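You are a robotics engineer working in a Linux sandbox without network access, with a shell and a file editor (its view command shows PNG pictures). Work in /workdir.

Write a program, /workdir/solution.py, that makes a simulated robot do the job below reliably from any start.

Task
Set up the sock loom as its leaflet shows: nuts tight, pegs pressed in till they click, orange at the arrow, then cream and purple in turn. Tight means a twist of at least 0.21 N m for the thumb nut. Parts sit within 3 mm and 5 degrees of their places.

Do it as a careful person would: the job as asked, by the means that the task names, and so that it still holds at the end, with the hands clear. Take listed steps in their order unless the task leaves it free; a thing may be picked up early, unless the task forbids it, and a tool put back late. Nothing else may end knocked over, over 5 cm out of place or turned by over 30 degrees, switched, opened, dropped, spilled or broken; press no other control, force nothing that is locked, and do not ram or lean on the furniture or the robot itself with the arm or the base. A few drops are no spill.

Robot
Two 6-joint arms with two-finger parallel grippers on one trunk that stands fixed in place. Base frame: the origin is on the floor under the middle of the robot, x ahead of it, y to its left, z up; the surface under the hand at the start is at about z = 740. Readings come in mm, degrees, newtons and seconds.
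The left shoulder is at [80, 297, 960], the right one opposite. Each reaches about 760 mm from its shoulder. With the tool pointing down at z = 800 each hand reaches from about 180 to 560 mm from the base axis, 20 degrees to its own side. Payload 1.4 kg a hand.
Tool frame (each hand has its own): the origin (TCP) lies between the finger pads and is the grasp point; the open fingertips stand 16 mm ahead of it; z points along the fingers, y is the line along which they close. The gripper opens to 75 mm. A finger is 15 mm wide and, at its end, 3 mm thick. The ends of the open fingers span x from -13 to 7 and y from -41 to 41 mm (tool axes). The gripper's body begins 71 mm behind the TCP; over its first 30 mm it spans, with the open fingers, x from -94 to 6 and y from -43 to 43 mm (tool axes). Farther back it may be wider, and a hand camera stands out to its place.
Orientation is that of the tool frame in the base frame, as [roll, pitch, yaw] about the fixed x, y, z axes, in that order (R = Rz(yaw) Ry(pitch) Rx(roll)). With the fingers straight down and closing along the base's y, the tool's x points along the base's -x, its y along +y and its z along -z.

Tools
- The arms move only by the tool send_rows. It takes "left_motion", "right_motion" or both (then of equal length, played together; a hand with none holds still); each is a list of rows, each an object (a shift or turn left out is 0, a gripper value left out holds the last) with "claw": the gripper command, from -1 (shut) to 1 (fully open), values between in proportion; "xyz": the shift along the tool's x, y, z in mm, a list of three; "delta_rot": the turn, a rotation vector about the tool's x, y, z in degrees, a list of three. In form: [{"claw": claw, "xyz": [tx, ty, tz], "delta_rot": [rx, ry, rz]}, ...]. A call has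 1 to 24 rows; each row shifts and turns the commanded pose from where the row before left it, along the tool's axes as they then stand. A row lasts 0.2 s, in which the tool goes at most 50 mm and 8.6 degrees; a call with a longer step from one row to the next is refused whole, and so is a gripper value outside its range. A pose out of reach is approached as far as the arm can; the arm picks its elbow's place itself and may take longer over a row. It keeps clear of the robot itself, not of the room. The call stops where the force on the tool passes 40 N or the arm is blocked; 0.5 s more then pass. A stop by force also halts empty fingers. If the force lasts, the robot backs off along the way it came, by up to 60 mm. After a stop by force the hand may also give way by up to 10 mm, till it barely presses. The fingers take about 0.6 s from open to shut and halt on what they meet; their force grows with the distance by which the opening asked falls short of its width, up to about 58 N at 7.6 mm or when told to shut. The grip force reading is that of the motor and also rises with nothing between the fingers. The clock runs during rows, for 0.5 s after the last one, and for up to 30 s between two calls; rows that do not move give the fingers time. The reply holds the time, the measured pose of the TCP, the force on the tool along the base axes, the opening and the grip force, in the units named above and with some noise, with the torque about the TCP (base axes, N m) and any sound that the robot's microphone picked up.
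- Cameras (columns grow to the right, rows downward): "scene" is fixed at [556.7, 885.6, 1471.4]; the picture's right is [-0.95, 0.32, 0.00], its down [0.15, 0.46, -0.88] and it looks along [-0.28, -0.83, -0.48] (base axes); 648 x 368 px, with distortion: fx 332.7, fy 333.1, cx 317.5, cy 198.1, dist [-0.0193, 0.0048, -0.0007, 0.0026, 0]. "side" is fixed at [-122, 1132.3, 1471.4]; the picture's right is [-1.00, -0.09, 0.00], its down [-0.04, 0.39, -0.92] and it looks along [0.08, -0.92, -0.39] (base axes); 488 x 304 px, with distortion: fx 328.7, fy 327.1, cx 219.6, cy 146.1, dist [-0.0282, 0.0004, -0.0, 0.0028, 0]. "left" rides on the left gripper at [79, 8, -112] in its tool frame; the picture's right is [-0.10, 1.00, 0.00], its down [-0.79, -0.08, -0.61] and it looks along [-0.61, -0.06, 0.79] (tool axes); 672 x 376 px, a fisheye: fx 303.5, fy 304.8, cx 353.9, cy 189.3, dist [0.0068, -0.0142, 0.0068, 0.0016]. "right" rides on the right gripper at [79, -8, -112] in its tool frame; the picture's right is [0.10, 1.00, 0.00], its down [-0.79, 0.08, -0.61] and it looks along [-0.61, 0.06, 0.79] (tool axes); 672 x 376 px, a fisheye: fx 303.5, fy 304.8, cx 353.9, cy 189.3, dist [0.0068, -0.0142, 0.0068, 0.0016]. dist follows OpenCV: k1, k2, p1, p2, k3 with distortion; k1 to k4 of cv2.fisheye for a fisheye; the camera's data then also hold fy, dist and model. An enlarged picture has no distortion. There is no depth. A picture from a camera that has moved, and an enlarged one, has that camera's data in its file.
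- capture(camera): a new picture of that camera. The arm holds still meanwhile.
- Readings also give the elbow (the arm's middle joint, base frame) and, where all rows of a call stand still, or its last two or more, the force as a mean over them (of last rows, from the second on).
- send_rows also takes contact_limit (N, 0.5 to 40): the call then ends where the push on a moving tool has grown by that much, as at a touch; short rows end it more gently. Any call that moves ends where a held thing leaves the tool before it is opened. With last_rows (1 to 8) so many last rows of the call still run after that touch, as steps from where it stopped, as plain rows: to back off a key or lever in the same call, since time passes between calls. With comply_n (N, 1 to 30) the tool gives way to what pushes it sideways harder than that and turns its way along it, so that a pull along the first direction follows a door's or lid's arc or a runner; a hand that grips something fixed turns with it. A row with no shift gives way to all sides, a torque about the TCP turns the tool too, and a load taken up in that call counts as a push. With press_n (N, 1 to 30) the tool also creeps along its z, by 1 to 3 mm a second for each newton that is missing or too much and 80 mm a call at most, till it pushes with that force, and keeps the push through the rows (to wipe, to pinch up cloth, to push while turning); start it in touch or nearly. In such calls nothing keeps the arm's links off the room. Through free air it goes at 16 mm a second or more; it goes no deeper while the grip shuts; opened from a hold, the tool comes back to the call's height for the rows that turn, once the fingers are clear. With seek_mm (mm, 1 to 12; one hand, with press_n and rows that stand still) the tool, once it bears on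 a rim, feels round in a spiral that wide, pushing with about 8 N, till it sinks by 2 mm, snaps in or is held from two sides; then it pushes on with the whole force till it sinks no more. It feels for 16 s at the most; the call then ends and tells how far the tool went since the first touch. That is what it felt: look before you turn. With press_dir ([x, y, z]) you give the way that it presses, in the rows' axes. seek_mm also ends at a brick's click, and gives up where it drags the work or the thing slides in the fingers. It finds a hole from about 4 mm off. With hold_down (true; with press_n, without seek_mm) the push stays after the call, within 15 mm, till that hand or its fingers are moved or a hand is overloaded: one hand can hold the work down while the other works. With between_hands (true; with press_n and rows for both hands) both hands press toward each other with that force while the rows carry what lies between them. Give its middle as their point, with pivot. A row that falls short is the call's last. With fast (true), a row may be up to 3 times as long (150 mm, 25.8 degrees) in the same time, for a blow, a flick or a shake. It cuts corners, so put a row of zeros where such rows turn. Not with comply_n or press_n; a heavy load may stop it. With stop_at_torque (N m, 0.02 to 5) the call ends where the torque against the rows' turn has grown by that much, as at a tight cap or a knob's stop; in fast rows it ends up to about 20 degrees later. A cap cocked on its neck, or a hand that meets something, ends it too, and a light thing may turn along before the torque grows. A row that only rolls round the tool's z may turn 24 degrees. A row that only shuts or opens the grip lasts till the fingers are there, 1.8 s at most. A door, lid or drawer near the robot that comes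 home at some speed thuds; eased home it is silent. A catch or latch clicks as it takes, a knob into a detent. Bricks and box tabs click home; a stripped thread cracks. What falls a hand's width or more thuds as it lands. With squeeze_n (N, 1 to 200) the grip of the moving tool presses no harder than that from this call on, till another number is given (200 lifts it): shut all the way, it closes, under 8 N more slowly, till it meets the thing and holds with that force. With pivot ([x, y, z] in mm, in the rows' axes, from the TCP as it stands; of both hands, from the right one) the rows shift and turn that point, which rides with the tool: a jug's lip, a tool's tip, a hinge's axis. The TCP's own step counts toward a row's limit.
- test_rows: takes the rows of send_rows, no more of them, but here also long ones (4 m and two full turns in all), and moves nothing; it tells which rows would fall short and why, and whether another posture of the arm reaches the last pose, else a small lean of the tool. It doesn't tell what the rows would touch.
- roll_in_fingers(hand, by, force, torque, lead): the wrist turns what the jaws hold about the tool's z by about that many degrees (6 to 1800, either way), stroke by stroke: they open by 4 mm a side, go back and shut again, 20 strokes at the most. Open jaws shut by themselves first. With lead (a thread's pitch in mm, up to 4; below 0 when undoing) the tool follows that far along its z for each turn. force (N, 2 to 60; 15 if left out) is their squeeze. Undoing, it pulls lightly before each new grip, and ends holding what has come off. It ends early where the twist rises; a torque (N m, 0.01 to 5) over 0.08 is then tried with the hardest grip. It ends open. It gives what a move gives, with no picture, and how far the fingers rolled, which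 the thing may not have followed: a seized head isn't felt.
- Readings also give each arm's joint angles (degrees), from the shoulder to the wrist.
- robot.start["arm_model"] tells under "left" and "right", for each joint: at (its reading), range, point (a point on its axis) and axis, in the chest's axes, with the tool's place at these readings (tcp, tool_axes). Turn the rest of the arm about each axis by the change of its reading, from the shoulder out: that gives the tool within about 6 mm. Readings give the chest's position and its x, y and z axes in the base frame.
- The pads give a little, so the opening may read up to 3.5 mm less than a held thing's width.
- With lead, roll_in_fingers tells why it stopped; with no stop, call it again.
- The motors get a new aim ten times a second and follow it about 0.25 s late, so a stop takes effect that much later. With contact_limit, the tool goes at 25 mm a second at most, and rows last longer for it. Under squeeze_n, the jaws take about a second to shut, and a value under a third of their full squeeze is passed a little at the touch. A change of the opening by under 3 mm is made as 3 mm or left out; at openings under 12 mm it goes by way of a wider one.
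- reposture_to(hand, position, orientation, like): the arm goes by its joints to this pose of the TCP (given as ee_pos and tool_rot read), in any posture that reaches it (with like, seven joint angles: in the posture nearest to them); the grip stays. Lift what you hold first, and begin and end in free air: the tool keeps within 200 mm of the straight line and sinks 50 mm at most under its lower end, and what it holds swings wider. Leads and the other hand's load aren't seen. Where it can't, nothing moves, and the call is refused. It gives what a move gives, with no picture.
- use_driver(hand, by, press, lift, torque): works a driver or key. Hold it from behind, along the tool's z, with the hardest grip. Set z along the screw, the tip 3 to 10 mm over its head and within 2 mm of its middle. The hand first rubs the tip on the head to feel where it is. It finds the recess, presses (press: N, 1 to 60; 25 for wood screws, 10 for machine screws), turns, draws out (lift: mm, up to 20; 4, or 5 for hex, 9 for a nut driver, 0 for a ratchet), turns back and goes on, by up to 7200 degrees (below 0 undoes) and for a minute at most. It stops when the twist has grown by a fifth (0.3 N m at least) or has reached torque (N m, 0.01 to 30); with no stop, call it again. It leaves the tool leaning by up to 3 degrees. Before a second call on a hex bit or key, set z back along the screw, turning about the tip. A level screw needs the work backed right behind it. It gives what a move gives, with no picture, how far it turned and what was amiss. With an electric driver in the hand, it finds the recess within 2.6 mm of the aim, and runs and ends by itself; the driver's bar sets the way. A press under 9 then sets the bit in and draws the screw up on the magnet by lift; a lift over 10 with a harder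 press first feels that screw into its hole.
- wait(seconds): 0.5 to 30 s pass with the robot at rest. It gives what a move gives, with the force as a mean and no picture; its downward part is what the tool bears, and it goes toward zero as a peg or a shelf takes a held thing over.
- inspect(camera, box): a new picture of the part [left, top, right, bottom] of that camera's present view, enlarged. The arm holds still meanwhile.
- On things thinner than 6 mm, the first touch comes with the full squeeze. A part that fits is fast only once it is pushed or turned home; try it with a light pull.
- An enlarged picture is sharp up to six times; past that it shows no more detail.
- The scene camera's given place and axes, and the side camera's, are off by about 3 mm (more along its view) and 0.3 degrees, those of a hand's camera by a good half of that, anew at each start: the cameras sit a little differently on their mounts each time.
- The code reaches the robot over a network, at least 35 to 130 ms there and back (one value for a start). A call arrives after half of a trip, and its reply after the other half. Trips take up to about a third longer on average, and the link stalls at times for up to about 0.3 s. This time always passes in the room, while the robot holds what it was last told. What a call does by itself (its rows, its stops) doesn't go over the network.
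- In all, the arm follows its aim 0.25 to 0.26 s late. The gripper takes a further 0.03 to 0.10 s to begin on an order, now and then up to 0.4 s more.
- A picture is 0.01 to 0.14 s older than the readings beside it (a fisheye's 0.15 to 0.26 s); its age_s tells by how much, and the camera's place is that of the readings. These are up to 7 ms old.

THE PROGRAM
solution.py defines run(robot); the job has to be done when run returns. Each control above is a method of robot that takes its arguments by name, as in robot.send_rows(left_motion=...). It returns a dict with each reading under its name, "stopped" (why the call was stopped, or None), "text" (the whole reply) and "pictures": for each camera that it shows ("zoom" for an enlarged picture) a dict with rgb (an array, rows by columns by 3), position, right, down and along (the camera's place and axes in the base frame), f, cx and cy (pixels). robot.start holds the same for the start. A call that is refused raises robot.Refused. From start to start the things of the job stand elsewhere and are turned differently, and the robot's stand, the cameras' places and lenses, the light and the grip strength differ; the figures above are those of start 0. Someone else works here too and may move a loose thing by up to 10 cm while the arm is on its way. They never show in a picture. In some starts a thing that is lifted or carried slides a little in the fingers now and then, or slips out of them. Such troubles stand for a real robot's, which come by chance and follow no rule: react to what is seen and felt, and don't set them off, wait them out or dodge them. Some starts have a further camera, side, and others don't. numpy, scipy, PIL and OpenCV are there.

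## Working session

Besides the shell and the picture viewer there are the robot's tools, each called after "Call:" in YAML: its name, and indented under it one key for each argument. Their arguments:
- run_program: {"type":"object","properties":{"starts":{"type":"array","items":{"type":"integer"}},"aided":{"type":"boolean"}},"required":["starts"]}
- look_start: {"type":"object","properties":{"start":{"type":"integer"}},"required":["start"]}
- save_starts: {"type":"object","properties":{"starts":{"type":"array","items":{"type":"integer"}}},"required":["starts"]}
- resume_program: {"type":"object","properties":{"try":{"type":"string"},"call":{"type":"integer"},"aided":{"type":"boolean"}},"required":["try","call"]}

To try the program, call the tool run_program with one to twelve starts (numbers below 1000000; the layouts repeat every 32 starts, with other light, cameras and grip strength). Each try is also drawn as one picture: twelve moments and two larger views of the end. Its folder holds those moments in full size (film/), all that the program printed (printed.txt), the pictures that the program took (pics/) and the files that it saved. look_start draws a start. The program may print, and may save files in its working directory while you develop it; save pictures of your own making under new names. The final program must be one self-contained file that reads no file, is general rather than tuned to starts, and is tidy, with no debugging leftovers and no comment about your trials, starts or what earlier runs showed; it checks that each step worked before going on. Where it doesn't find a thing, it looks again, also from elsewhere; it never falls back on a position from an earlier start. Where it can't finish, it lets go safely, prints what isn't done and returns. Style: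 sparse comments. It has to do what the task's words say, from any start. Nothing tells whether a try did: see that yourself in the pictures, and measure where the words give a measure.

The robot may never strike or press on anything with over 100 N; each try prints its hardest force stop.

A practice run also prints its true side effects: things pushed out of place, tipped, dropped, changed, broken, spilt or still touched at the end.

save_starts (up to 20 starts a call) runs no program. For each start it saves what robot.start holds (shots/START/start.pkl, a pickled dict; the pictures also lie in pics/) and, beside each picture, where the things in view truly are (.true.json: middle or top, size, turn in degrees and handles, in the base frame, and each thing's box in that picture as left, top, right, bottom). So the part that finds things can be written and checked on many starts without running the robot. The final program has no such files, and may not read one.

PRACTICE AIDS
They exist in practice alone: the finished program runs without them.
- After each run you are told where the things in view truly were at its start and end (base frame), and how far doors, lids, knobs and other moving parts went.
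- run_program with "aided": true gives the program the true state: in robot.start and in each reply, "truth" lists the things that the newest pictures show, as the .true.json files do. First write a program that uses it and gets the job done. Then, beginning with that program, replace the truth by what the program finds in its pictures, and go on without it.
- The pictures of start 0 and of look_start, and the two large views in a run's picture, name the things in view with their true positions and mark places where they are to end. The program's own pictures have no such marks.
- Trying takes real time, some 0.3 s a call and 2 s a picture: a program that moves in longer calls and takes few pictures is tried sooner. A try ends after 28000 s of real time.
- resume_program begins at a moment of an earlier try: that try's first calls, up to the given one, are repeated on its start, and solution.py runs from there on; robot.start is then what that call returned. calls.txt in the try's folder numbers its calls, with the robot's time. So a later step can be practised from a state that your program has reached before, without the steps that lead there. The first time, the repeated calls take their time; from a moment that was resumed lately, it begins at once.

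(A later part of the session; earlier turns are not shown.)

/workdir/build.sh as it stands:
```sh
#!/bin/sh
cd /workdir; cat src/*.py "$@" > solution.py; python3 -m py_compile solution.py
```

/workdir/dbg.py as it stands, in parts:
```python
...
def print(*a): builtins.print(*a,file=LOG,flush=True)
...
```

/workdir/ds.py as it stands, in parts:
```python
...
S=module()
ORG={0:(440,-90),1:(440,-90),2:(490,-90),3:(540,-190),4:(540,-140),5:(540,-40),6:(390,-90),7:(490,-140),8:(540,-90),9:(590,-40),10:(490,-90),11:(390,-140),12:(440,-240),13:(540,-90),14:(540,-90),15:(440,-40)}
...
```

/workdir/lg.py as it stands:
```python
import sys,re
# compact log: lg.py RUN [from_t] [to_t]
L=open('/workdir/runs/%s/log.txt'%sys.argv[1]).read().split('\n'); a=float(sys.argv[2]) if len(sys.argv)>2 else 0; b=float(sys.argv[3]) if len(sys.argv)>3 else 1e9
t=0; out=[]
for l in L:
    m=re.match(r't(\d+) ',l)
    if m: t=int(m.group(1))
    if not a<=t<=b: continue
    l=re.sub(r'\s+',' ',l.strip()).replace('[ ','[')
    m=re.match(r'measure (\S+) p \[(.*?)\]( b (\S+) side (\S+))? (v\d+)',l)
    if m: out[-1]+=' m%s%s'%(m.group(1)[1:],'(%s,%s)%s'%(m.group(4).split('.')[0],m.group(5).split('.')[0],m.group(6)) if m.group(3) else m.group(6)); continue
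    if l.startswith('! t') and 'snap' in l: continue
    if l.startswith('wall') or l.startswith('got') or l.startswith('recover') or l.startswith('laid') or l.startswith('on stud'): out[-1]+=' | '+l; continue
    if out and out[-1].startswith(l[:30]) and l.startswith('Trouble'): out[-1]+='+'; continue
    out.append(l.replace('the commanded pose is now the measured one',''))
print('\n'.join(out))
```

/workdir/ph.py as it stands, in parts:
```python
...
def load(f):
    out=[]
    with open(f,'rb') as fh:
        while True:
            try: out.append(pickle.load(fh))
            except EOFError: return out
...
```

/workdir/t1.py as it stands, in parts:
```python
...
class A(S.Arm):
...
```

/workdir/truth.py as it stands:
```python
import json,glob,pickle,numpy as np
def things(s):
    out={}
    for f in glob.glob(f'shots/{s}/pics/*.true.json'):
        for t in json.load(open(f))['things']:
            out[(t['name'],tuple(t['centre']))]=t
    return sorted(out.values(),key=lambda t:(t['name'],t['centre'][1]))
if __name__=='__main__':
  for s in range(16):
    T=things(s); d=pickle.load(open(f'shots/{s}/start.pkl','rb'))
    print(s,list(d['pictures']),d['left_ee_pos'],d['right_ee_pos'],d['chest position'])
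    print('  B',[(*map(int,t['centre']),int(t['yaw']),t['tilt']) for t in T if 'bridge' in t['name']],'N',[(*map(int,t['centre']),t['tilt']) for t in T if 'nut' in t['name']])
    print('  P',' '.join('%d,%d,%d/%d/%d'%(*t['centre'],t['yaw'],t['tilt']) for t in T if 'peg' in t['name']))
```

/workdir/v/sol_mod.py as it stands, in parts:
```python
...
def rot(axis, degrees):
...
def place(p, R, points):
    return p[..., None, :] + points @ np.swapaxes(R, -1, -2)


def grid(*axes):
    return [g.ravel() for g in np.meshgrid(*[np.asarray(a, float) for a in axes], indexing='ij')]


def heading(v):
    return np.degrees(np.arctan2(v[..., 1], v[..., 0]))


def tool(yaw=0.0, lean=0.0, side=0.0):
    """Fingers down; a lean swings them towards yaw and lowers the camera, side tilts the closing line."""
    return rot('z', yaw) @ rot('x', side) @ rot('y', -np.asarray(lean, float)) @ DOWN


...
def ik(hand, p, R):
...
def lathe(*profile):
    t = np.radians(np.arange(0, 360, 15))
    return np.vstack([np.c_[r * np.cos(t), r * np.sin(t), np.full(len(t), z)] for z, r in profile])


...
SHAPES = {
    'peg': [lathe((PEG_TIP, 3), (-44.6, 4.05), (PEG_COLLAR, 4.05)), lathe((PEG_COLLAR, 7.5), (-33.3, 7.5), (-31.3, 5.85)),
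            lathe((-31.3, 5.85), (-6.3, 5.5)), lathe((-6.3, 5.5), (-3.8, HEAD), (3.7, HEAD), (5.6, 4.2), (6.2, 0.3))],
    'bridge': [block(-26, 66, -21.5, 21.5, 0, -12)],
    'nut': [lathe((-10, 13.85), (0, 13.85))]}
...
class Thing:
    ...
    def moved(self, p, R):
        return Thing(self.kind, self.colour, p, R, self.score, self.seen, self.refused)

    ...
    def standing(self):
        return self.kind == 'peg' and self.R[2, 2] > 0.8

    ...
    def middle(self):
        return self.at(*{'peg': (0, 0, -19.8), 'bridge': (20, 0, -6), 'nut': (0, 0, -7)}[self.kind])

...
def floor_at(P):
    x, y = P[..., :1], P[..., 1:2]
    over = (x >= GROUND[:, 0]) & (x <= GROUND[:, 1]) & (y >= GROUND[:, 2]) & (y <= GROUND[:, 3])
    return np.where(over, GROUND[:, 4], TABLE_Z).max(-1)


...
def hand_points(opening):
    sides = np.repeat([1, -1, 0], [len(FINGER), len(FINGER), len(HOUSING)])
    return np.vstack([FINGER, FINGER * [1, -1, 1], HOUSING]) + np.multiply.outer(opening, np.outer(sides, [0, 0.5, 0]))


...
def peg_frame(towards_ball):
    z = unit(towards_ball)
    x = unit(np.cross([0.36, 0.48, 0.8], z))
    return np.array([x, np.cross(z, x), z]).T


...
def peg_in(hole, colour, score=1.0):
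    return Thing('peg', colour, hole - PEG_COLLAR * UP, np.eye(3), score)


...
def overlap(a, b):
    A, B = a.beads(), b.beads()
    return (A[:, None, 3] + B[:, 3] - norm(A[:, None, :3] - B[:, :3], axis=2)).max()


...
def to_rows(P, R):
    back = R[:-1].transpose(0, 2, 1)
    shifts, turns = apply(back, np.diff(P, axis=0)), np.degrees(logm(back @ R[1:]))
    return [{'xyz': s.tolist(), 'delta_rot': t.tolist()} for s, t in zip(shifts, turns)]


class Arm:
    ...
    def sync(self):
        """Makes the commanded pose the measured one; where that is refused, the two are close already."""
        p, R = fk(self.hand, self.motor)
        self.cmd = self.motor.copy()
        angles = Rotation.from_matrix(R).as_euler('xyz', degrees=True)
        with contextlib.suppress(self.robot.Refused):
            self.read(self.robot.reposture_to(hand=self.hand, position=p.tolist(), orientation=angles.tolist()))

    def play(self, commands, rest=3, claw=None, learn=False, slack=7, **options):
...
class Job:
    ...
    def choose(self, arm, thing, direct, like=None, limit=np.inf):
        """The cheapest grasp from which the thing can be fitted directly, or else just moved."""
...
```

```bash
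cd /workdir && python3 truth.py | cut -c1-330 | grep -v "^[0-9]" | paste - - | cut -c1-420; cat ds.py | head -30
```

```text
  B [(305, -237, 757, -90, 0), (257, 87, 757, 77, 0)] N [(299, -102, 758, 0), (315, -50, 758, 0)]	  P 421,-482,758/11/90 460,-458,758/142/90 310,-447,758/-99/90 431,-365,779/-90/0 338,-336,758/-95/90 290,-312,758/176/90 309,139,758/-177/90 352,151,758/109/90 431,185,779/-90/0 340,268,758/76/90 459,291,758/96/90 375,328,754/88/109
  B [(336, -280, 757, 70, 0), (232, 64, 754, 89, 23)] N [(333, -142, 758, 0), (290, -65, 758, 0)]	  P 230,-470,753/-127/109 432,-468,758/23/90 355,-443,758/-79/90 295,-365,779/-90/0 363,-365,779/-90/0 410,-321,758/-75/90 308,149,758/-95/90 363,185,779/-90/0 431,185,779/-90/0 397,230,779/-90/0 370,277,758/5/90 422,305,758/44/90
  B [(355, -238, 757, -90, 0), (281, -63, 754, -85, 20)] N [(387, -132, 758, 0), (381, -36, 758, 0)]	  P 469,-511,754/19/109 342,-472,758/-13/90 515,-410,779/-90/0 481,-365,779/-90/0 439,-323,758/48/90 381,-321,758/-38/90 347,108,758/-121/90 416,143,758/-105/90 490,151,758/-85/90 306,271,758/-46/90 463,290,758/-93/90 411,294,758/-168/90
  B [(411, -373, 757, 25, 0), (328, 120, 753, 93, 19)] N [(446, -234, 758, 0), (448, -139, 758, 0)]	  P 506,-610,753/-167/109 415,-550,758/-118/90 565,-510,779/-90/0 463,-465,779/-90/0 410,-435,758/-91/90 551,-432,758/-100/90 481,52,758/-105/90 395,85,779/-90/0 463,85,779/-90/0 557,189,758/-171/90 523,211,758/56/90 450,228,754/156/110
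  B [(405, -288, 757, -90, 0), (333, -232, 755, -76, 17)] N [(438, -176, 758, 0), (412, -70, 758, 0)]	  P 535,-508,758/-100/90 367,-505,758/-29/90 574,-500,758/-102/90 395,-415,779/-90/0 493,-378,758/-105/90 462,-361,758/-84/90 572,98,758/-98/90 370,108,758/-106/90 463,135,779/-90/0 586,216,758/70/90 508,221,758/53/90 464,230,758/148/90
  B [(405, -188, 757, -90, 0), (380, 75, 757, -168, 0)] N [(415, -80, 758, 0), (415, 0, 758, 0)]	  P 430,-462,747/-90/90 589,-459,753/-55/67 496,-440,758/-104/90 463,-315,779/-90/0 531,-315,779/-90/0 428,-278,758/-107/90 576,195,758/62/90 432,196,758/-121/90 509,200,758/-84/90 565,280,779/-90/0 416,317,758/-115/90 447,321,758/-124/90
  B [(501, -222, 757, -108, 0), (255, 62, 757, -90, 0)] N [(252, -146, 758, 0), (265, -50, 758, 0)]	  P 382,-547,747/-65/90 241,-535,747/89/90 430,-483,758/-112/90 245,-365,779/-90/0 381,-365,779/-90/0 306,-335,758/-90/90 313,185,779/-90/0 381,185,779/-90/0 210,213,758/-166/90 466,296,758/-105/90 287,303,758/-9/90 361,340,747/79/90
  B [(340, -340, 757, -160, 0), (320, 28, 757, 102, 0)] N [(346, -164, 758, 0), (346, -101, 758, 0)]	  P 346,-494,758/-105/90 467,-492,758/-84/90 515,-460,779/-90/0 345,-415,779/-90/0 482,-383,758/-109/90 413,-368,758/-177/90 499,95,758/147/90 442,103,758/90/90 301,114,758/149/90 415,240,758/-140/90 492,255,758/-86/90 370,266,757/-179/86
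  B [(382, -234, 757, 37, 0), (367, 70, 757, 166, 0)] N [(406, -109, 758, 0), (398, -24, 758, 0)]	  P 376,-490,758/110/90 472,-454,758/-139/90 616,-452,758/-132/90 463,-365,779/-90/0 531,-365,779/-90/0 430,-325,758/128/90 445,150,758/-84/90 543,154,758/-94/90 463,185,779/-90/0 353,242,758/152/90 547,288,758/167/90 523,337,747/80/90
  B [(684, -95, 757, -93, 0), (386, 120, 756, -104, 19)] N [(432, -39, 758, 0), (460, 50, 758, 0)]	  P 563,-424,758/126/90 487,-392,758/-99/90 547,-360,779/-90/0 445,-315,779/-90/0 513,-315,779/-90/0 560,-275,758/-141/90 482,182,758/27/90 520,189,758/151/90 578,193,758/142/90 642,312,758/-87/90 581,323,758/-145/90 459,327,758/151/90
  B [(603, -248, 757, 113, 0), (327, 61, 757, -1, 0)] N [(341, -116, 758, 0), (365, -50, 758, 0)]	  P 502,-480,758/98/90 392,-446,758/-110/90 309,-405,758/-25/90 364,-328,758/-112/90 448,-324,758/-64/90 421,-292,758/6/90 501,156,758/92/90 307,158,758/-29/90 413,185,779/-90/0 314,246,758/164/90 463,264,758/103/90 497,312,758/75/90
  B [(494, -269, 757, -84, 0), (247, 46, 757, 39, 0)] N [(292, -153, 758, 0), (265, -100, 758, 0)]	  P 419,-546,757/22/86 362,-529,758/-95/90 182,-447,753/140/109 381,-415,779/-90/0 336,-373,758/-119/90 305,-328,758/-155/90 390,95,758/54/90 343,99,758/-95/90 210,114,758/-21/90 375,218,758/63/90 477,243,758/1/90 275,291,747/-81/90
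  B [(541, -261, 757, 95, 0), (277, -54, 757, 39, 0)] N [(301, -234, 758, 0), (347, -214, 758, 0)]	  P 458,-630,758/-116/90 383,-607,758/-132/90 308,-597,758/80/90 363,-515,779/-90/0 290,-479,758/-114/90 456,-476,758/107/90 444,-20,762/6/77 477,-4,758/-120/90 264,53,758/-176/90 387,112,758/100/90 471,112,758/89/90 324,134,758/-137/90
  B [(398, -262, 757, 10, 0), (353, 16, 757, -19, 0)] N [(382, -117, 758, 0), (415, -50, 758, 0)]	  P 391,-474,758/58/90 583,-466,758/86/90 478,-457,758/-26/90 443,-328,758/88/90 518,-324,758/103/90 387,-316,758/145/90 379,117,758/32/90 455,127,758/96/90 501,148,758/63/90 360,211,758/-179/90 585,271,758/76/90 524,281,758/138/90
  B [(405, -238, 757, -90, 0), (416, 101, 757, 52, 0)] N [(403, -153, 758, 0), (433, -24, 758, 0)]	  P 514,-462,758/-61/90 397,-450,758/-85/90 565,-410,779/-90/0 543,-327,758/75/90 474,-320,758/98/90 419,-308,758/151/90 490,151,758/85/90 395,185,779/-90/0 531,185,779/-90/0 315,238,748/-16/90 553,290,758/-170/90 496,329,753/128/68
  B [(536, -138, 757, 75, 0), (247, -107, 757, 179, 0)] N [(341, -70, 758, 0), (289, 36, 758, 0)]	  P 417,-408,758/-21/90 289,-400,758/-105/90 483,-398,758/-61/90 363,-315,779/-90/0 431,-315,779/-90/0 282,-267,758/-86/90 393,198,758/-99/90 277,199,758/32/90 452,201,758/-87/90 256,257,758/155/90 455,313,758/-107/90 421,344,758/70/90
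from dv import *
np.set_printoptions(precision=2,suppress=True,linewidth=190)
S=module()
ORG={0:(440,-90),1:(440,-90),2:(490,-90),3:(540,-190),4:(540,-140),5:(540,-40),6:(390,-90),7:(490,-140),8:(540,-90),9:(590,-40),10:(490,-90),11:(390,-140),12:(440,-240),13:(540,-90),14:(540,-90),15:(440,-40)}
RUNS=['013_start0']+['014_start%d'%s for s in (33,3,37,6,71,40,9,106,43,12,77,46)]
def views(run):
    o=np.array(ORG[int(run.split('start')[1])%32]+(0,),float)
    for d in load(run):
        if run.endswith('start40') and d['n']>12: break
        d['T']=[dict(t,c=np.array(t['centre'])-o) for t in d['truth'] or []]
        d['pos']=d['pos']-[0,0,2]
        yield d,view(S,d)
```

```bash
cd /workdir && cat > t6.py <<'EOF'
# planner coverage on layouts like the seen ones (true places, random headings, settled on the ground)
from t1 import *
import truth,sys
def job(o):
    j=S.Job.__new__(S.Job);j.things=[];j.arms=[A(h,j.things,o) for h in S.SIDE];j.arm=j.arms[0];j.rng=np.random.default_rng(0);j.failed=[];j.relays=0;j.fitters={};j.bold=0;return j
def drop(t,tilts):
    best=None
    for R in tilts:
        u=t.moved(t.p,R); u.p=u.p+t.middle()-u.middle()
        P=np.vstack([S.place(u.p,u.R,s) for s in S.SHAPES[t.kind]]+([S.place(u.p,u.R,np.stack(S.grid(np.linspace(-26,66,12),np.linspace(-21.5,21.5,12),[-12]),-1))] if t.kind=='bridge' else [S.place(u.p,u.R,S.lathe(*[(z,5.6) for z in range(-30,-5,3)]))] if t.kind=='peg' else []))
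        u.p=u.p+(S.floor_at(P)-P[:,2]).max()*S.UP
        if best is None or u.middle()[2]<best.middle()[2]-1e-6: best=u
    return best
def peg(xy,h,c='purple'):
    t=S.Thing('peg',c,[0,0,0],np.eye(3)); t.p=np.r_[xy,760]-t.middle()
    return drop(t,[S.peg_frame(S.rot('z',h)@S.rot('y',e)@[1,0,0]) for e in sorted(range(-40,41,1),key=abs)])
def scene(s,rng):
    o=np.array(ORG[s]); out=[]
    for t in truth.things(s):
        xy=np.array(t['centre'][:2])-o
        if 'peg' in t['name']:
            if t['tilt']==0: out.append(S.peg_in(np.r_[xy,S.RACK_Z],'purple')); continue
            for k in range(40):
                u=peg(xy,rng.uniform(0,360))
                if abs(u.middle()[2]-t['centre'][2])<1.6+k/8 and all(S.overlap(u,v)<0 for v in out): break
            out.append(u)
        elif 'nut' in t['name']: out.append(S.Thing('nut','brass',np.r_[xy,S.MAT_Z+15],np.eye(3)))
        else:
            u=S.Thing('bridge','brown',[0,0,0],S.rot('z',t['yaw'])); u.p=np.r_[xy,760]-u.middle()
            out.append(drop(u,[S.rot('z',t['yaw'])@S.rot('x',a) for a in ((t['tilt'],-t['tilt']))]))
    return out
if __name__=='__main__':
    rng=np.random.default_rng(int(sys.argv[1]))
    for s in range(16):
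        j=job(ORG[s]); j.things[:]=scene(s,rng); t0=time.time(); bad=[]
        for t in j.things:
            if t.standing(): continue
            c=min(j.choose(a,t,False).cost for a in j.arms)
            if c>15: bad.append('%s %s h%.0f e%.0f c%.0f'%(t.kind,t.middle().round(),S.heading(-t.R[:,2] if t.kind=='peg' else t.R[:,0]),np.degrees(np.arcsin(t.R[2,2])),c))
        print(s,ORG[s],'%.0fs'%(time.time()-t0),*bad,sep=' | ',flush=True)
EOF
(python3 t6.py 1 > v/o1 & python3 t6.py 2 > v/o2; wait); cat v/o1 v/o2
```

```text
0 | (440, -90) | 16s
1 | (440, -90) | 12s | bridge [-208.  154.  754.] h89 e67 cinf
2 | (490, -90) | 18s
3 | (540, -190) | 10s
4 | (540, -140) | 16s
5 | (540, -40) | 12s
6 | (390, -90) | 10s | peg [-180.  303.  758.] h-71 e-1 cinf
7 | (490, -140) | 15s
8 | (540, -90) | 12s
9 | (590, -40) | 10s | bridge [ 94. -55. 757.] h-93 e90 cinf
10 | (490, -90) | 12s
11 | (390, -140) | 13s | peg [-208. -307.  752.] h-120 e18 cinf
12 | (440, -240) | 13s
13 | (540, -90) | 15s
14 | (540, -90) | 13s
15 | (440, -40) | 11s
0 | (440, -90) | 16s
1 | (440, -90) | 12s | bridge [-208.  154.  754.] h89 e67 cinf
2 | (490, -90) | 17s
3 | (540, -190) | 11s
4 | (540, -140) | 16s
5 | (540, -40) | 12s
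6 | (390, -90) | 10s
7 | (490, -140) | 15s
8 | (540, -90) | 13s
9 | (590, -40) | 10s | bridge [ 94. -55. 757.] h-93 e90 cinf
10 | (490, -90) | 12s
11 | (390, -140) | 14s | peg [-180.  254.  758.] h151 e-1 c16
12 | (440, -240) | 14s
13 | (540, -90) | 16s
14 | (540, -90) | 14s
15 | (440, -40) | 9s
```

```bash
cd /workdir && python3 - <<'EOF'
import cv2,numpy as np
a=cv2.imread('start0/pics/000_scene.png');b=cv2.imread('start0/pics/000_side.png')
print(a.shape,b.shape)
A=cv2.resize(a[60:368,220:560],None,fx=2.2,fy=2.2,interpolation=cv2.INTER_CUBIC);B=cv2.resize(b[40:304,60:330],None,fx=2.56,fy=2.566,interpolation=cv2.INTER_CUBIC)
h=min(len(A),len(B));cv2.imwrite('v/a.png',np.hstack([A[:h],B[:h]]))
EOF
ls runs/026_start6/film | head -20
```

```text
(368, 648, 3) (304, 488, 3)
00_0s.png
01_56s.png
02_115s.png
03_211s.png
04_327s.png
05_515s.png
06_748s.png
07_922s.png
08_1138s.png
09_1479s.png
10_1821s.png
11_2236s.png
```

View /workdir/v/a.png

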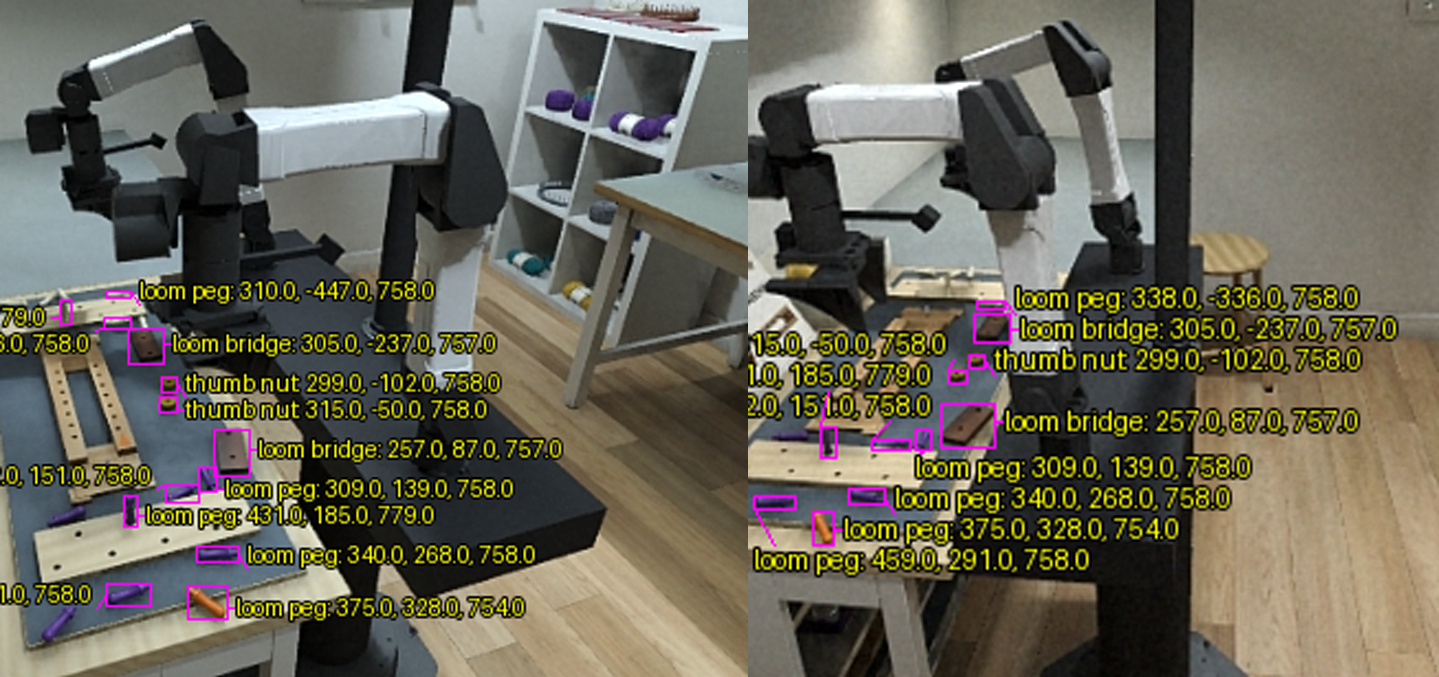

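```bash
cd /workdir && python3 - <<'EOF'
import json,cv2,numpy as np
np.set_printoptions(precision=0,suppress=True)
c=json.load(open('start0/pics/000_scene.json'));print(c.keys())
A=np.array([c['right'],c['down'],c['along']]).T;pos=np.array(c['position'])
def ray(u,v):
    K=np.array([[c['f'],0,c['cx']],[0,c.get('fy',c['f']),c['cy']],[0,0,1]]);d=cv2.undistortPoints(np.array([[[u,v]]],float),K,np.array(c['dist']))[0,0];return A@np.r_[d,1]
r=ray(220+607/2.2,60+508/2.2);P=pos+r*(893-pos[2])/r[2];print('top rear',P)
for n,(u,v) in {'bot rear':(598,546),'bot front':(415,603)}.items():
    r=ray(220+u/2.2,60+v/2.2);print(n,pos+r*(P[1]-pos[1])/r[1])
EOF
cat > x13.py <<'EOF'
def run(robot):
    job=Job(robot); a=job.arms[0]; a.sync()
    p0,R0=np.array([330.,130,1000]),tool(0,0)
    a.play([ik('left',p0,R0)])
    def test(p,R):
        P=np.array([p0,[330,p[1],1000],[330,p[1],p[2]],p]); Rs=np.array([R0,R,R,R])
        return robot.test_rows(left_motion=to_rows(P,Rs))['text']
    shown=0
    for y in (64,213):
      for yaw,lean,side in ((0,0,0),(0,20,0),(0,-10,0),(0,-25,0),(0,-40,0),(80,0,0),(-90,0,0),(80,0,10),(80,0,-10),(-90,0,10),(-90,0,-10),(-90,0,20),(-90,0,-20),(-135,0,0),(-135,20,0),(45,0,0),(-45,0,0),(-90,30,0)):
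        R=tool(yaw,lean,side); lo,hi=150,330; why=''
        for _ in range(6):
            x=(lo+hi)/2; t=test(np.array([x,y,762.]),R)
            if 'every row is in reach' in t: hi=x
            else: lo=x; why=t
        P=place(np.array([hi,y,762.]),R,hand_points(75)); q=ik('left',np.array([hi,y,762.]),R)
        print(y,yaw,lean,side,'x',round(hi),'q',q.round(),'nearest',P[P[:,0].argmin()].round(),why.replace('\n',' ')[:130])
EOF
./build.sh dbg.py x13.py
```

```text
dict_keys(['position', 'right', 'down', 'along', 'f', 'cx', 'cy', 'fy', 'dist', 'model', 'age_s'])
top rear [-38. 463. 893.]
bot rear [-45. 463. 833.]
bot front [194. 463. 833.]
```

Call:
run_program:
  starts: [6]

```text
start 6: the program ran to its end; ended at 19 s after 218 calls; force stops 0; side effects: none; picture: runs/029_start6/film.png
truly, at the start (base frame, mm): loom bridge middle [255.0, 62.0, 757.0], turned -90.0 degrees; loom bridge middle [501.0, -222.0, 757.0], turned -108.0 degrees; thumb nut middle [265.0, -50.0, 758.0], turned -90.0 degrees; thumb nut middle [252.0, -146.0, 758.0], turned -43.0 degrees; loom peg middle [361.0, 340.0, 747.0], turned 79.0 degrees; loom peg middle [382.0, -547.0, 747.0], turned -65.0 degrees; loom peg middle [210.0, 213.0, 758.0], turned -166.0 degrees; loom peg middle [245.0, -365.0, 779.0], turned -90.0 degrees; loom peg middle [287.0, 303.0, 758.0], turned -9.0 degrees; loom peg middle [241.0, -535.0, 747.0], turned 89.0 degrees; loom peg middle [313.0, 185.0, 779.0], turned -90.0 degrees; loom peg middle [306.0, -335.0, 758.0], turned -90.0 degrees; loom peg middle [381.0, 185.0, 779.0], turned -90.0 degrees; loom peg middle [381.0, -365.0, 779.0], turned -90.0 degrees; loom peg middle [466.0, 296.0, 758.0], turned -105.0 degrees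; loom peg middle [430.0, -483.0, 758.0], turned -112.0 degrees
truly, at the end (base frame, mm): loom bridge middle [255.0, 62.0, 757.0], turned -90.0 degrees; loom bridge middle [501.0, -222.0, 757.0], turned -108.0 degrees; thumb nut middle [265.0, -50.0, 758.0], turned -90.0 degrees; thumb nut middle [252.0, -146.0, 758.0], turned -43.0 degrees; loom peg middle [361.0, 340.0, 747.0], turned 79.0 degrees; loom peg middle [382.0, -547.0, 747.0], turned -65.0 degrees; loom peg middle [210.0, 213.0, 758.0], turned -166.0 degrees; loom peg middle [245.0, -365.0, 779.0], turned -90.0 degrees; loom peg middle [287.0, 303.0, 758.0], turned -9.0 degrees; loom peg middle [241.0, -535.0, 747.0], turned 89.0 degrees; loom peg middle [313.0, 185.0, 779.0], turned -90.0 degrees; loom peg middle [306.0, -335.0, 758.0], turned -90.0 degrees; loom peg middle [381.0, 185.0, 779.0], turned -90.0 degrees; loom peg middle [381.0, -365.0, 779.0], turned -90.0 degrees; loom peg middle [466.0, 296.0, 758.0], turned -105.0 degrees; loom peg middle [430.0, -483.0, 758.0], turned -112.0 degrees
```

```bash
cd /workdir && cut -c1-230 runs/029_start6/log.txt
```

```text
64 0 0 0 x 170 q [ 57.  24. 132.  24.  90.  57.] nearest [ 74.  44. 889.] left hand would fall short: row 3 (row 3: the arm would meet the robot's body; short by 4.0 mm and 0.0 degrees; no clear posture r
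64 0 20 0 x 302 q [ 46.  28. 125.  14. 104.  44.] nearest [168.  44. 849.] left hand would fall short: row 3 (row 3: the arm would meet the robot's body; short by 4.0 mm and 0.0 degrees; no clear posture r
64 0 -10 0 x 330 q [35. 49. 90. 50. 84. 34.] nearest [253.  44. 880.] left hand would fall short: row 1 (row 1: joint 4 at its end (1 is at the shoulder); short by 41.0 mm and 6.0 degrees; another pos
64 0 -25 0 x 330 q [32. 62. 70. 69. 77. 29.] nearest [287.  44. 896.] left hand would fall short: row 1, 2 (row 1: joint 4 at its end (1 is at the shoulder); short by 55.0 mm and 21.0 degrees; another
64 0 -40 0 x 330 q [30. 80. 44. 92. 71. 24.] nearest [315. 102. 754.] left hand would fall short: row 1, 2, 3 (row 1: joint 4 at its end (1 is at the shoulder); short by 58.0 mm and 36.0 degrees; no c
64 80 0 0 x 293 q [ 39.  28. 125.  27.  90. 119.] nearest [234.  68. 817.] left hand would fall short: row 3 (row 3: joint 6 at its end (1 is at the shoulder); short by 6.0 mm and 0.0 degrees; no clear pos
64 -90 0 0 x 226 q [ 59.  31. 120.  29.  90. -31.] nearest [166.  70. 817.] left hand would fall short: row 3 (row 3: the arm would meet the robot's body; short by 6.0 mm and 0.0 degrees; no clear posture r
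64 80 0 10 x 330 q [ 33.  39. 106.  44.  86. 113.] nearest [281.  67. 817.] left hand would fall short: row 1 (row 1: joint 4 at its end (1 is at the shoulder); short by 38.0 mm and 45.0 degrees; another po
64 80 0 -10 x 310 q [ 39.  25. 131.  15.  95. 119.] nearest [242.  70. 806.] left hand would fall short: row 3 (row 3: joint 6 at its end (1 is at the shoulder); short by 8.0 mm and 0.0 degrees; no clear pos
64 -90 0 10 x 237 q [ 62.  29. 125.  22.  99. -28.] nearest [169.  70. 806.] left hand would fall short: row 3 (row 3: the arm would meet the robot's body; short by 6.0 mm and 0.0 degrees; no clear posture r
64 -90 0 -10 x 330 q [ 43.  46.  92.  49.  83. -47.] nearest [281.  70. 817.] left hand would fall short: row 1 (row 1: joint 4 at its end (1 is at the shoulder); short by 36.0 mm and 49.0 degrees; another po
64 -90 0 20 x 246 q [ 65.  28. 128.  15. 108. -26.] nearest [169. -33. 841.] left hand would fall short: row 3 (row 3: the arm would meet the robot's body; short by 5.0 mm and 0.0 degrees; no clear posture r
64 -90 0 -20 x 330 q [ 41.  54.  81.  61.  77. -51.] nearest [287.  70. 761.] left hand would fall short: row 1, 2 (row 1: joint 4 at its end (1 is at the shoulder); short by 46.0 mm and 63.0 degrees; another
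64 -135 0 0 x 274 q [ 56.  30. 121.  29.  90. -79.] nearest [163.  37. 817.] left hand would fall short: row 3 (row 3: the arm would meet the robot's body; short by 4.0 mm and 0.0 degrees; no clear posture r
64 -135 20 0 x 254 q [ 48.  26. 126.  27.  70. -87.] nearest [161.  55. 847.] left hand would fall short: row 3 (row 3: the arm would meet the robot's body; short by 5.0 mm and 0.0 degrees; no clear posture r
64 45 0 0 x 209 q [ 49.  23. 134.  23.  90.  94.] nearest [127.  10. 889.] left hand would fall short: row 3 (row 3: the arm would meet the robot's body; short by 4.0 mm and 0.0 degrees; no clear posture r
64 -45 0 0 x 209 q [ 56.  30. 121.  29.  90.  11.] nearest [127. 118. 889.] left hand would fall short: row 3 (row 3: the arm would meet the robot's body; short by 6.0 mm and 0.0 degrees; no clear posture r
64 -90 30 0 x 226 q [ 49.  17. 147.  -7.  71. -37.] nearest [166.  97. 807.] left hand would fall short: row 3 (row 3: the arm would meet the robot's body; short by 6.0 mm and 0.0 degrees; no clear posture r
213 0 0 0 x 192 q [ 26.  11. 153.  17.  90.  26.] nearest [ 96. 193. 889.] left hand would fall short: row 3 (row 3: the arm would meet the robot's body; short by 6.0 mm and 0.0 degrees; no clear posture r
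213 0 20 0 x 302 q [ 21.  14. 147.  -0.  97.  20.] nearest [168. 193. 849.] left hand would fall short: row 3 (row 3: the arm would meet the robot's body; short by 4.0 mm and 0.0 degrees; no clear posture r
213 0 -10 0 x 330 q [ 14.  39. 109.  42.  88.  14.] nearest [253. 193. 880.] left hand would fall short: row 1 (row 1: joint 4 at its end (1 is at the shoulder); short by 30.0 mm and 4.0 degrees; another pos
213 0 -25 0 x 330 q [13. 52. 92. 61. 85. 12.] nearest [287. 193. 896.] left hand would fall short: row 1, 2 (row 1: joint 4 at its end (1 is at the shoulder); short by 65.0 mm and 20.0 degrees; another
213 0 -40 0 x 330 q [12. 66. 73. 80. 82.  9.] nearest [315. 250. 754.] left hand would fall short: row 1, 2 (row 1: joint 4 at its end (1 is at the shoulder); short by 73.0 mm and 35.0 degrees; another
213 80 0 0 x 226 q [ 14.   8. 157.  16.  90.  94.] nearest [166. 217. 817.] left hand would fall short: row 3 (row 3: the arm would meet the robot's body; short by 6.0 mm and 0.0 degrees; no clear posture r
213 -90 0 0 x 226 q [ 38.  13. 149.  18.  90. -52.] nearest [166. 219. 817.] left hand would fall short: row 3 (row 3: the arm would meet the robot's body; short by 6.0 mm and 0.0 degrees; no clear posture r
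213 80 0 10 x 330 q [  9.  31. 121.  38.  90.  89.] nearest [281. 216. 817.] left hand would fall short: row 1 (row 1: joint 4 at its end (1 is at the shoulder); short by 20.0 mm and 19.0 degrees; another po
213 80 0 -10 x 237 q [ 14.   3. 164.   3.  91.  94.] nearest [169. 219. 806.] left hand would fall short: row 3 (row 3: the arm would meet the robot's body; short by 6.0 mm and 0.0 degrees; no clear posture r
213 -90 0 10 x 237 q [ 41.  10. 155.   8.  97. -49.] nearest [169. 219. 806.] left hand would fall short: row 3 (row 3: the arm would meet the robot's body; short by 6.0 mm and 0.0 degrees; no clear posture r
213 -90 0 -10 x 330 q [ 24.  33. 117.  39.  86. -67.] nearest [281. 219. 817.] left hand would fall short: row 1 (row 1: joint 4 at its end (1 is at the shoulder); short by 18.0 mm and 19.0 degrees; another po
213 -90 0 20 x 246 q [ 45.   9. 160.  -4. 104. -46.] nearest [169. 116. 841.] left hand would fall short: row 3 (row 3: the arm would meet the robot's body; short by 5.0 mm and 0.0 degrees; no clear posture r
213 -90 0 -20 x 330 q [ 22.  41. 106.  52.  83. -69.] nearest [287. 219. 761.] left hand would fall short: row 1, 2 (row 1: joint 4 at its end (1 is at the shoulder); short by 50.0 mm and 55.0 degrees; another
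213 -135 0 0 x 274 q [  33.   14.  148.   18.   90. -102.] nearest [163. 186. 817.] left hand would fall short: row 3 (row 3: the arm would meet the robot's body; short by 4.0 mm and 0.0 degrees; no clear posture r
213 -135 20 0 x 330 q [  15.   27.  126.   38.   73. -121.] nearest [237. 204. 847.] left hand would fall short: row 1, 2, 3 (row 1: joint 4 at its end (1 is at the shoulder); short by 9.0 mm and 14.0 degrees; no cl
213 45 0 0 x 209 q [ 17.   9. 154.  16.  90.  62.] nearest [127. 159. 889.] left hand would fall short: row 3 (row 3: the arm would meet the robot's body; short by 5.0 mm and 0.0 degrees; no clear posture r
213 -45 0 0 x 209 q [ 33.  14. 148.  18.  90. -12.] nearest [127. 267. 889.] left hand would fall short: row 3 (row 3: the arm would meet the robot's body; short by 6.0 mm and 0.0 degrees; no clear posture r
213 -90 30 0 x 226 q [ 14.   5. 161.   7.  61. -74.] nearest [166. 246. 807.] left hand would fall short: row 3 (row 3: the arm would meet the robot's body; short by 6.0 mm and 0.0 degrees; no clear posture r
```

```bash
cd /workdir && cat > x13.py <<'EOF'
def run(robot):
    job=Job(robot); a=job.arms[0]; a.sync()
    p0,R0=np.array([330.,130,1000]),tool(0,0)
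    a.play([ik('left',p0,R0)])
    def bisect(free,hit,R,via):
        lo,hi=np.array(hit,float),np.array(free,float); why=''
        for _ in range(8):
            p=(lo+hi)/2; t=robot.test_rows(left_motion=to_rows(np.array([p0,via,via,free,p],float),np.array([R0,R0,R,R,R])))['text']
            if 'every row is in reach' in t: hi=p
            else: lo=p; why=t
        return hi,why.replace('\n',' ')[27:90]
    for x,y in ((140,64),(150,130),(100,0)): print('top',*bisect((x,y,960),(x,y,780),R0,(330,y,960)))
    print('side',*bisect((120,560,800),(120,380,800),tool(60,0),(330,560,800)))
    for y in (64,213):
      for yaw,lean,side in ((0,5,0),(0,10,0),(0,15,0),(0,-10,0),(0,-25,0),(-90,0,0),(-90,0,-10),(-90,0,-20),(-90,0,-35),(-45,-15,0),(-45,10,0),(-135,35,0)):
        R=tool(yaw,lean,side); hi,why=bisect((330,y,752),(110,y,752),R,(330,y,800))
        P=place(hi,R,hand_points(75)); q=ik('left',hi,R); H=P[-24:-8]
        print(y,yaw,lean,side,'x %.1f'%hi[0],'q',q.round(),'fing',P[P[:-24,0].argmin()].round(),'hous',H[H[:,0].argmin()].round(),'cam',P[-8:][P[-8:,2].argmin()].round(),why)
EOF
./build.sh dbg.py x13.py
```

```text
(no output)
```

Call:
run_program:
  starts: [6]

```text
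start 6: the program ran to its end; ended at 20 s after 226 calls; force stops 0; side effects: none; picture: runs/030_start6/film.png
truly, at the start (base frame, mm): loom bridge middle [255.0, 62.0, 757.0], turned -90.0 degrees; loom bridge middle [501.0, -222.0, 757.0], turned -108.0 degrees; thumb nut middle [265.0, -50.0, 758.0], turned -90.0 degrees; thumb nut middle [252.0, -146.0, 758.0], turned -43.0 degrees; loom peg middle [361.0, 340.0, 747.0], turned 79.0 degrees; loom peg middle [382.0, -547.0, 747.0], turned -65.0 degrees; loom peg middle [210.0, 213.0, 758.0], turned -166.0 degrees; loom peg middle [245.0, -365.0, 779.0], turned -90.0 degrees; loom peg middle [287.0, 303.0, 758.0], turned -9.0 degrees; loom peg middle [241.0, -535.0, 747.0], turned 89.0 degrees; loom peg middle [313.0, 185.0, 779.0], turned -90.0 degrees; loom peg middle [306.0, -335.0, 758.0], turned -90.0 degrees; loom peg middle [381.0, 185.0, 779.0], turned -90.0 degrees; loom peg middle [381.0, -365.0, 779.0], turned -90.0 degrees; loom peg middle [466.0, 296.0, 758.0], turned -105.0 degrees; loom peg middle [430.0, -483.0, 758.0], turned -112.0 degrees
truly, at the end (base frame, mm): loom bridge middle [255.0, 62.0, 757.0], turned -90.0 degrees; loom bridge middle [501.0, -222.0, 757.0], turned -108.0 degrees; thumb nut middle [265.0, -50.0, 758.0], turned -90.0 degrees; thumb nut middle [252.0, -146.0, 758.0], turned -43.0 degrees; loom peg middle [361.0, 340.0, 747.0], turned 79.0 degrees; loom peg middle [382.0, -547.0, 747.0], turned -65.0 degrees; loom peg middle [210.0, 213.0, 758.0], turned -166.0 degrees; loom peg middle [245.0, -365.0, 779.0], turned -90.0 degrees; loom peg middle [287.0, 303.0, 758.0], turned -9.0 degrees; loom peg middle [241.0, -535.0, 747.0],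 turned 89.0 degrees; loom peg middle [313.0, 185.0, 779.0], turned -90.0 degrees; loom peg middle [306.0, -335.0, 758.0], turned -90.0 degrees; loom peg middle [381.0, 185.0, 779.0], turned -90.0 degrees; loom peg middle [381.0, -365.0, 779.0], turned -90.0 degrees; loom peg middle [466.0, 296.0, 758.0], turned -105.0 degrees; loom peg middle [430.0, -483.0, 758.0], turned -112.0 degrees
```

```bash
cd /workdir && cut -c1-200 runs/030_start6/log.txt
```

```text
top [140.   64.  874.2]  row 4 (row 4: the arm would meet the robot's body; short by 4.
top [150.  130.  873.5]  row 4 (row 4: the arm would meet the robot's body; short by 4.
top [100.    0.  874.2]  row 4 (row 4: the arm would meet the robot's body; short by 4.
side [120.  466.5 800. ]  row 4 (row 4: the arm would meet the robot's body; short by 3.
64 0 5 0 x 267.3 q [ 45.  32. 120.  25.  94.  45.] fing [256. 102. 806.] hous [253.  19. 851.] cam [163.  44. 846.]  row 4 (row 4: the arm would meet the robot's body; short by 4.
64 0 10 0 x 282.7 q [ 45.  31. 121.  21.  97.  44.] fing [267. 102. 805.] hous [259.  19. 849.] cam [170.  44. 837.]  row 4 (row 4: the arm would meet the robot's body; short by 5.
64 0 15 0 x 292.2 q [ 46.  30. 123.  16. 101.  45.] fing [272. 102. 804.] hous [261.  19. 847.] cam [173.  44. 827.]  row 4 (row 4: the arm would meet the robot's body; short by 4.
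64 0 -10 0 x 160.7 q [ 54.  31. 128.  28.  82.  53.] fing [152. 102. 737.] hous [165.  19. 810.] cam [107.  44. 866.]  row 4 (row 4: the arm would meet the robot's body; short by 4.
64 0 -25 0 x 148.7 q [ 50.  40. 120.  37.  71.  47.] fing [136. 102. 740.] hous [168.  19. 807.] cam [126.  44. 876.]  row 4 (row 4: the arm would meet the robot's body; short by 4.
64 -90 0 0 x 224.3 q [ 60.  32. 121.  27.  90. -30.] fing [165.  70. 807.] hous [179. -33. 852.] cam [204. 137. 855.]  row 4 (row 4: the arm would meet the robot's body; short by 4.
64 -90 0 -10 x 214.8 q [ 57.  35. 116.  34.  82. -34.] fing [166.  70. 807.] hous [181.  70. 817.] cam [252. 137. 850.]  row 4 (row 4: the arm would meet the robot's body; short by 4.
64 -90 0 -20 x 202.0 q [ 55.  39. 112.  41.  74. -37.] fing [159.  70. 751.] hous [180. -33. 822.] cam [256. 137. 842.]  row 4 (row 4: the arm would meet the robot's body; short by 4.
64 -90 0 -35 x 189.1 q [ 51.  47. 103.  54.  63. -44.] fing [147.  70. 762.] hous [185. -33. 825.] cam [265. 137. 825.]  row 4 (row 4: the arm would meet the robot's body; short by 4.
64 -45 -15 0 x 200.2 q [ 56.  43. 106.  45.  87.  11.] fing [164.  19. 798.] hous [175.  26. 810.] cam [155.  81. 870.]  row 4 (row 4: the arm would meet the robot's body; short by 4.
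64 -45 10 0 x 246.6 q [ 51.  28. 127.  15.  91.   6.] fing [194.  33. 805.] hous [198.  49. 849.] cam [153. 129. 837.]  row 4 (row 4: the arm would meet the robot's body; short by 4.
64 -135 35 0 x 238.0 q [ 41.  29. 129.  25.  55. -94.] fing [162.  72. 853.] hous [174.  63. 855.] cam [321. 176. 781.]  row 4 (row 4: the arm would meet the robot's body; short by 4.
213 0 5 0 x 268.1 q [ 20.  20. 141.  14.  92.  20.] fing [257. 250. 806.] hous [253. 168. 851.] cam [164. 193. 846.]  row 4 (row 4: the arm would meet the robot's body; short by 4.
213 0 10 0 x 282.7 q [ 20.  19. 143.   9.  93.  20.] fing [267. 250. 805.] hous [259. 168. 849.] cam [170. 193. 837.]  row 4 (row 4: the arm would meet the robot's body; short by 5.
213 0 15 0 x 292.2 q [ 21.  17. 145.   3.  95.  20.] fing [272. 250. 804.] hous [261. 168. 847.] cam [173. 193. 827.]  row 4 (row 4: the arm would meet the robot's body; short by 4.
213 0 -10 0 x 165.9 q [ 26.  19. 150.  20.  86.  26.] fing [157. 250. 737.] hous [170. 168. 810.] cam [112. 193. 866.]  row 4 (row 4: the arm would meet the robot's body; short by 4.
213 0 -25 0 x 148.7 q [ 24.  31. 142.  31.  80.  22.] fing [136. 250. 740.] hous [168. 168. 807.] cam [126. 193. 876.]  row 4 (row 4: the arm would meet the robot's body; short by 4.
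213 -90 0 0 x 224.3 q [ 39.  16. 150.  15.  90. -51.] fing [165. 219. 807.] hous [179. 116. 852.] cam [204. 286. 855.]  row 4 (row 4: the arm would meet the robot's body; short by 4.
213 -90 0 -10 x 214.8 q [ 35.  20. 144.  24.  84. -55.] fing [166. 219. 807.] hous [181. 219. 817.] cam [252. 286. 850.]  row 4 (row 4: the arm would meet the robot's body; short by 4.
213 -90 0 -20 x 202.0 q [ 33.  26. 138.  33.  79. -58.] fing [159. 219. 751.] hous [180. 116. 822.] cam [256. 286. 842.]  row 4 (row 4: the arm would meet the robot's body; short by 4.
213 -90 0 -35 x 189.1 q [ 30.  36. 129.  46.  73. -64.] fing [147. 219. 762.] hous [185. 116. 825.] cam [265. 286. 825.]  row 4 (row 4: the arm would meet the robot's body; short by 4.
213 -45 -15 0 x 200.2 q [ 36.  28. 136.  30.  92.  -8.] fing [164. 168. 798.] hous [175. 175. 810.] cam [155. 230. 870.]  row 4 (row 4: the arm would meet the robot's body; short by 4.
213 -45 10 0 x 246.6 q [ 26.  14. 150.   6.  87. -18.] fing [194. 182. 805.] hous [198. 198. 849.] cam [153. 278. 837.]  row 4 (row 4: the arm would meet the robot's body; short by 4.
213 -135 35 0 x 330.0 q [   8.   37.  116.   50.   63. -132.] fing [254. 221. 853.] hous [266. 212. 855.] cam [413. 325. 781.]  row 2, 3, 4 (row 2: joint 6 at its end (1 is at the shoulder);
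```

```bash
cd /workdir
python3 lg.py 026_start9 | cut -c1-260 | head -30; python3 lg.py 026_start6 0 700 | cut -c1-260 | head -20
```

```text
t61 survey {'brown': 1, 'brass': 1, 'orange': 0, 'purple': 0, 'cream': 8, None: 8} v16
t100 survey {'brown': 2, 'brass': 2, 'orange': 1, 'purple': 7, 'cream': 8, None: 0} v24
t100 PICK left brown [-201.9 160.2 756.8] h75 e2 s0.85 yaw -105 lean -23 side 19 open 60 tw 0 cost 11.1 v24 | got w 42.5 p [4.3 1. 10. ] m.98v25 m.95v27
Trouble: the bridge does not go between the rails | recover t154 [-0.7 180.7 788.4] w 42.5 v28
comes_free False v29
Trouble: no bridge can be taken | recover t180 [-68.6 297.6 910.1] w 42.0 v35
! t183 heard: thud
t198 PICK left brown [-75.7 272. 768.7] h-98 e0 s0.97 yaw -98 lean 35 side -0 open 51 tw 0 cost 11.7 v39 | got w 43.0 p [-6.1 3.1 11.8] m.96v40 m.95v42 m.94v44 m.93v46
Trouble: the bridge does not go between the rails | recover t301 [-0.7 187.1 790.4] w 42.7 v47
comes_free True v48 | laid yaw -19 lean 35 side -3 [-158.3 172.9 803.2]
t332 PICK left brown [-127.1 162.1 757. ] h-19 e0 s0.96 yaw -19 lean 40 side 0 open 51 tw 0 cost 10.5 v51 | got w 42.7 p [-7.6 0.2 13.1] m.96v52 m.94v54 m.94v56
Trouble: the bridge does not go between the rails | recover t402 [1.3 186.3 785.2] w 42.7 v57
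comes_free True v58 | laid yaw -61 lean 40 side -0 [-147.3 -54.3 797.2]
t432 PICK left brown [-130.5 -82.3 757.6] h-59 e0 s0.91 yaw -59 lean 40 side 0 open 51 tw 0 cost 10.4 v61 | got w 42.7 p [-6.9 -0.5 12.9] m.87v62 m.93v64
Trouble: the bridge does not go between the rails | recover t474 [0.7 187.1 785.9] w 42.7 v65
comes_free False v66
! t486 stopped in row 4 (left hand): the held thing left the tool; 
Trouble: stopped in row 4 (left hand): the held thing left the tool;  | recover t486 [-20.4 175.9 817.6] w 42.7 v67
Trouble: no bridge can be taken | recover t515 [-54.7 -13.9 917.6] w 74.9 v70+ | recover t536 [-115.7 26. 905.4] w 74.9 v75
t558 CARRY left brown [-0. 152.3 776.2] h-88 e-9 s0.77 yaw -67 lean 44 side -3 open 60 tw 20 cost 6.8 v80 | got w 49.9 p [-9.3 1.7 14.8] replanned yaw -70 lean 41 side 2
! t594 stopped in row 6 (left hand): the held thing left the tool; 
Trouble: stopped in row 6 (left hand): the held thing left the tool;  | recover t594 [-2.2 183.5 804.8] w 32.9 v81 | laid yaw -20 lean 46 side 1 [-163.2 -68.6 795.7]
t624 PICK left brown [-127.9 -83.2 759.8] h-20 e0 s0.61 yaw -20 lean 40 side -0 open 51 tw 0 cost 10.4 v83
Trouble: the fingers did not shut on the bridge | recover t643 [-157.6 -71.5 769.8] w 0.0 v84
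Trouble: no bridge can be taken | recover t665 [-135.3 14.9 909.5] w 74.9 v87+ | recover t680 [-93.9 -39.5 911.7] w 74.9 v90+ | recover t698 [-84. 36.9 905.4] w 74.9 v94
t717 PICK left brown [1. 154.8 770.7] h-90 e-6 s0.83 yaw -90 lean 44 side 4 open 60 tw 0 cost 17.4 v98
Trouble: the fingers do not get down | recover t742 [-0.9 167.8 779.1] w 60.0 v99
t758 PICK left brown [-0.1 152.8 773.1] h-90 e-6 s0.89 yaw 90 lean -19 side -5 open 60 tw 0 cost 17.5 v102
Trouble: the fingers do not get down | recover t777 [-4.3 179.7 780.2] w 60.0 v103
t798 PICK left brown [-0.2 153.4 771.2] h-89 e-6 s0.74 yaw 91 lean -29 side -7 open 60 tw 0 cost 16.4 v108 | got w 42.7 p [-12.4 0.1 0. ] m.95v109
t65 survey {'brown': 1, 'brass': 2, 'orange': 0, 'purple': 0, 'cream': 8, None: 8} v16
t102 survey {'brown': 2, 'brass': 2, 'orange': 1, 'purple': 7, 'cream': 8, None: 0} v23
t102 PICK right brown [111. -132.4 756.2] h71 e-1 s0.88 yaw 71 lean 14 side -1 open 51 tw 0 cost 0.1 v23 | got w 42.6 p [2.3 0.1 6.3] m.97v24 m.96v26 | on stud yaw 90 lean 15 side 0 t146
t146 PICK left brown [-134.9 152.5 756.5] h90 e-1 s0.97 yaw -90 lean -29 side 0 open 60 tw 0 cost 4.5 v27 | got w 42.6 p [3.7 -0.4 10. ] m.98v28 m.96v30
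Trouble: the bridge does not go between the rails | recover t199 [1.2 179.7 788.3] w 42.6 v31
comes_free True v32 | laid yaw 60 lean -30 side -2 [-102.5 181.1 819.4]
t222 PICK left brown [-112.9 155.2 756.5] h-120 e-1 s0.96 yaw -120 lean 9 side -0 open 60 tw 0 cost 0.0 v35 | got w 42.6 p [-6.9 0.7 7. ] m.97v36 m.96v38 | on stud yaw -91 lean 10 side 1 t269
t269 PICK left brass [-124.7 40. 759.2] h0 e0 s0.89 yaw -105 lean 10 side 0 open 45 tw 0 cost 0.0 v39 | got w 26.7 p [-1.8 0.1 4.8] m.94v40 m.92v42 m.94v44 | on stud yaw -105 lean 10 side 0 t330
t330 tighten [0. 173. 785.]
tight left yaw 63 lean 0 side 0 43 [0.09, 0.06, 0.07, 0.05, 0.06, 0.09, 0.06, 0.08, 0.12, 0.36, 0.28, 0.41, 0.45, 0.5]
t578 PICK right brass [-138. -56.5 759. ] h0 e-0 s0.98 yaw -75 lean -10 side -0 open 45 tw 0 cost 0.6 v46 | got w 27.0 p [-0.5 -0.9 5.6] m.89v47 m.93v49 | on stud yaw -75 lean -11 side -0 t619
t619 tighten [0. -173. 785.]
tight right yaw 111 lean 1 side 0 41 [0.09, 0.06, 0.1, 0.09, 0.08, 0.07, 0.1, 0.07, 0.12, 0.12, 0.14, 0.48, 0.28, 0.5]
```

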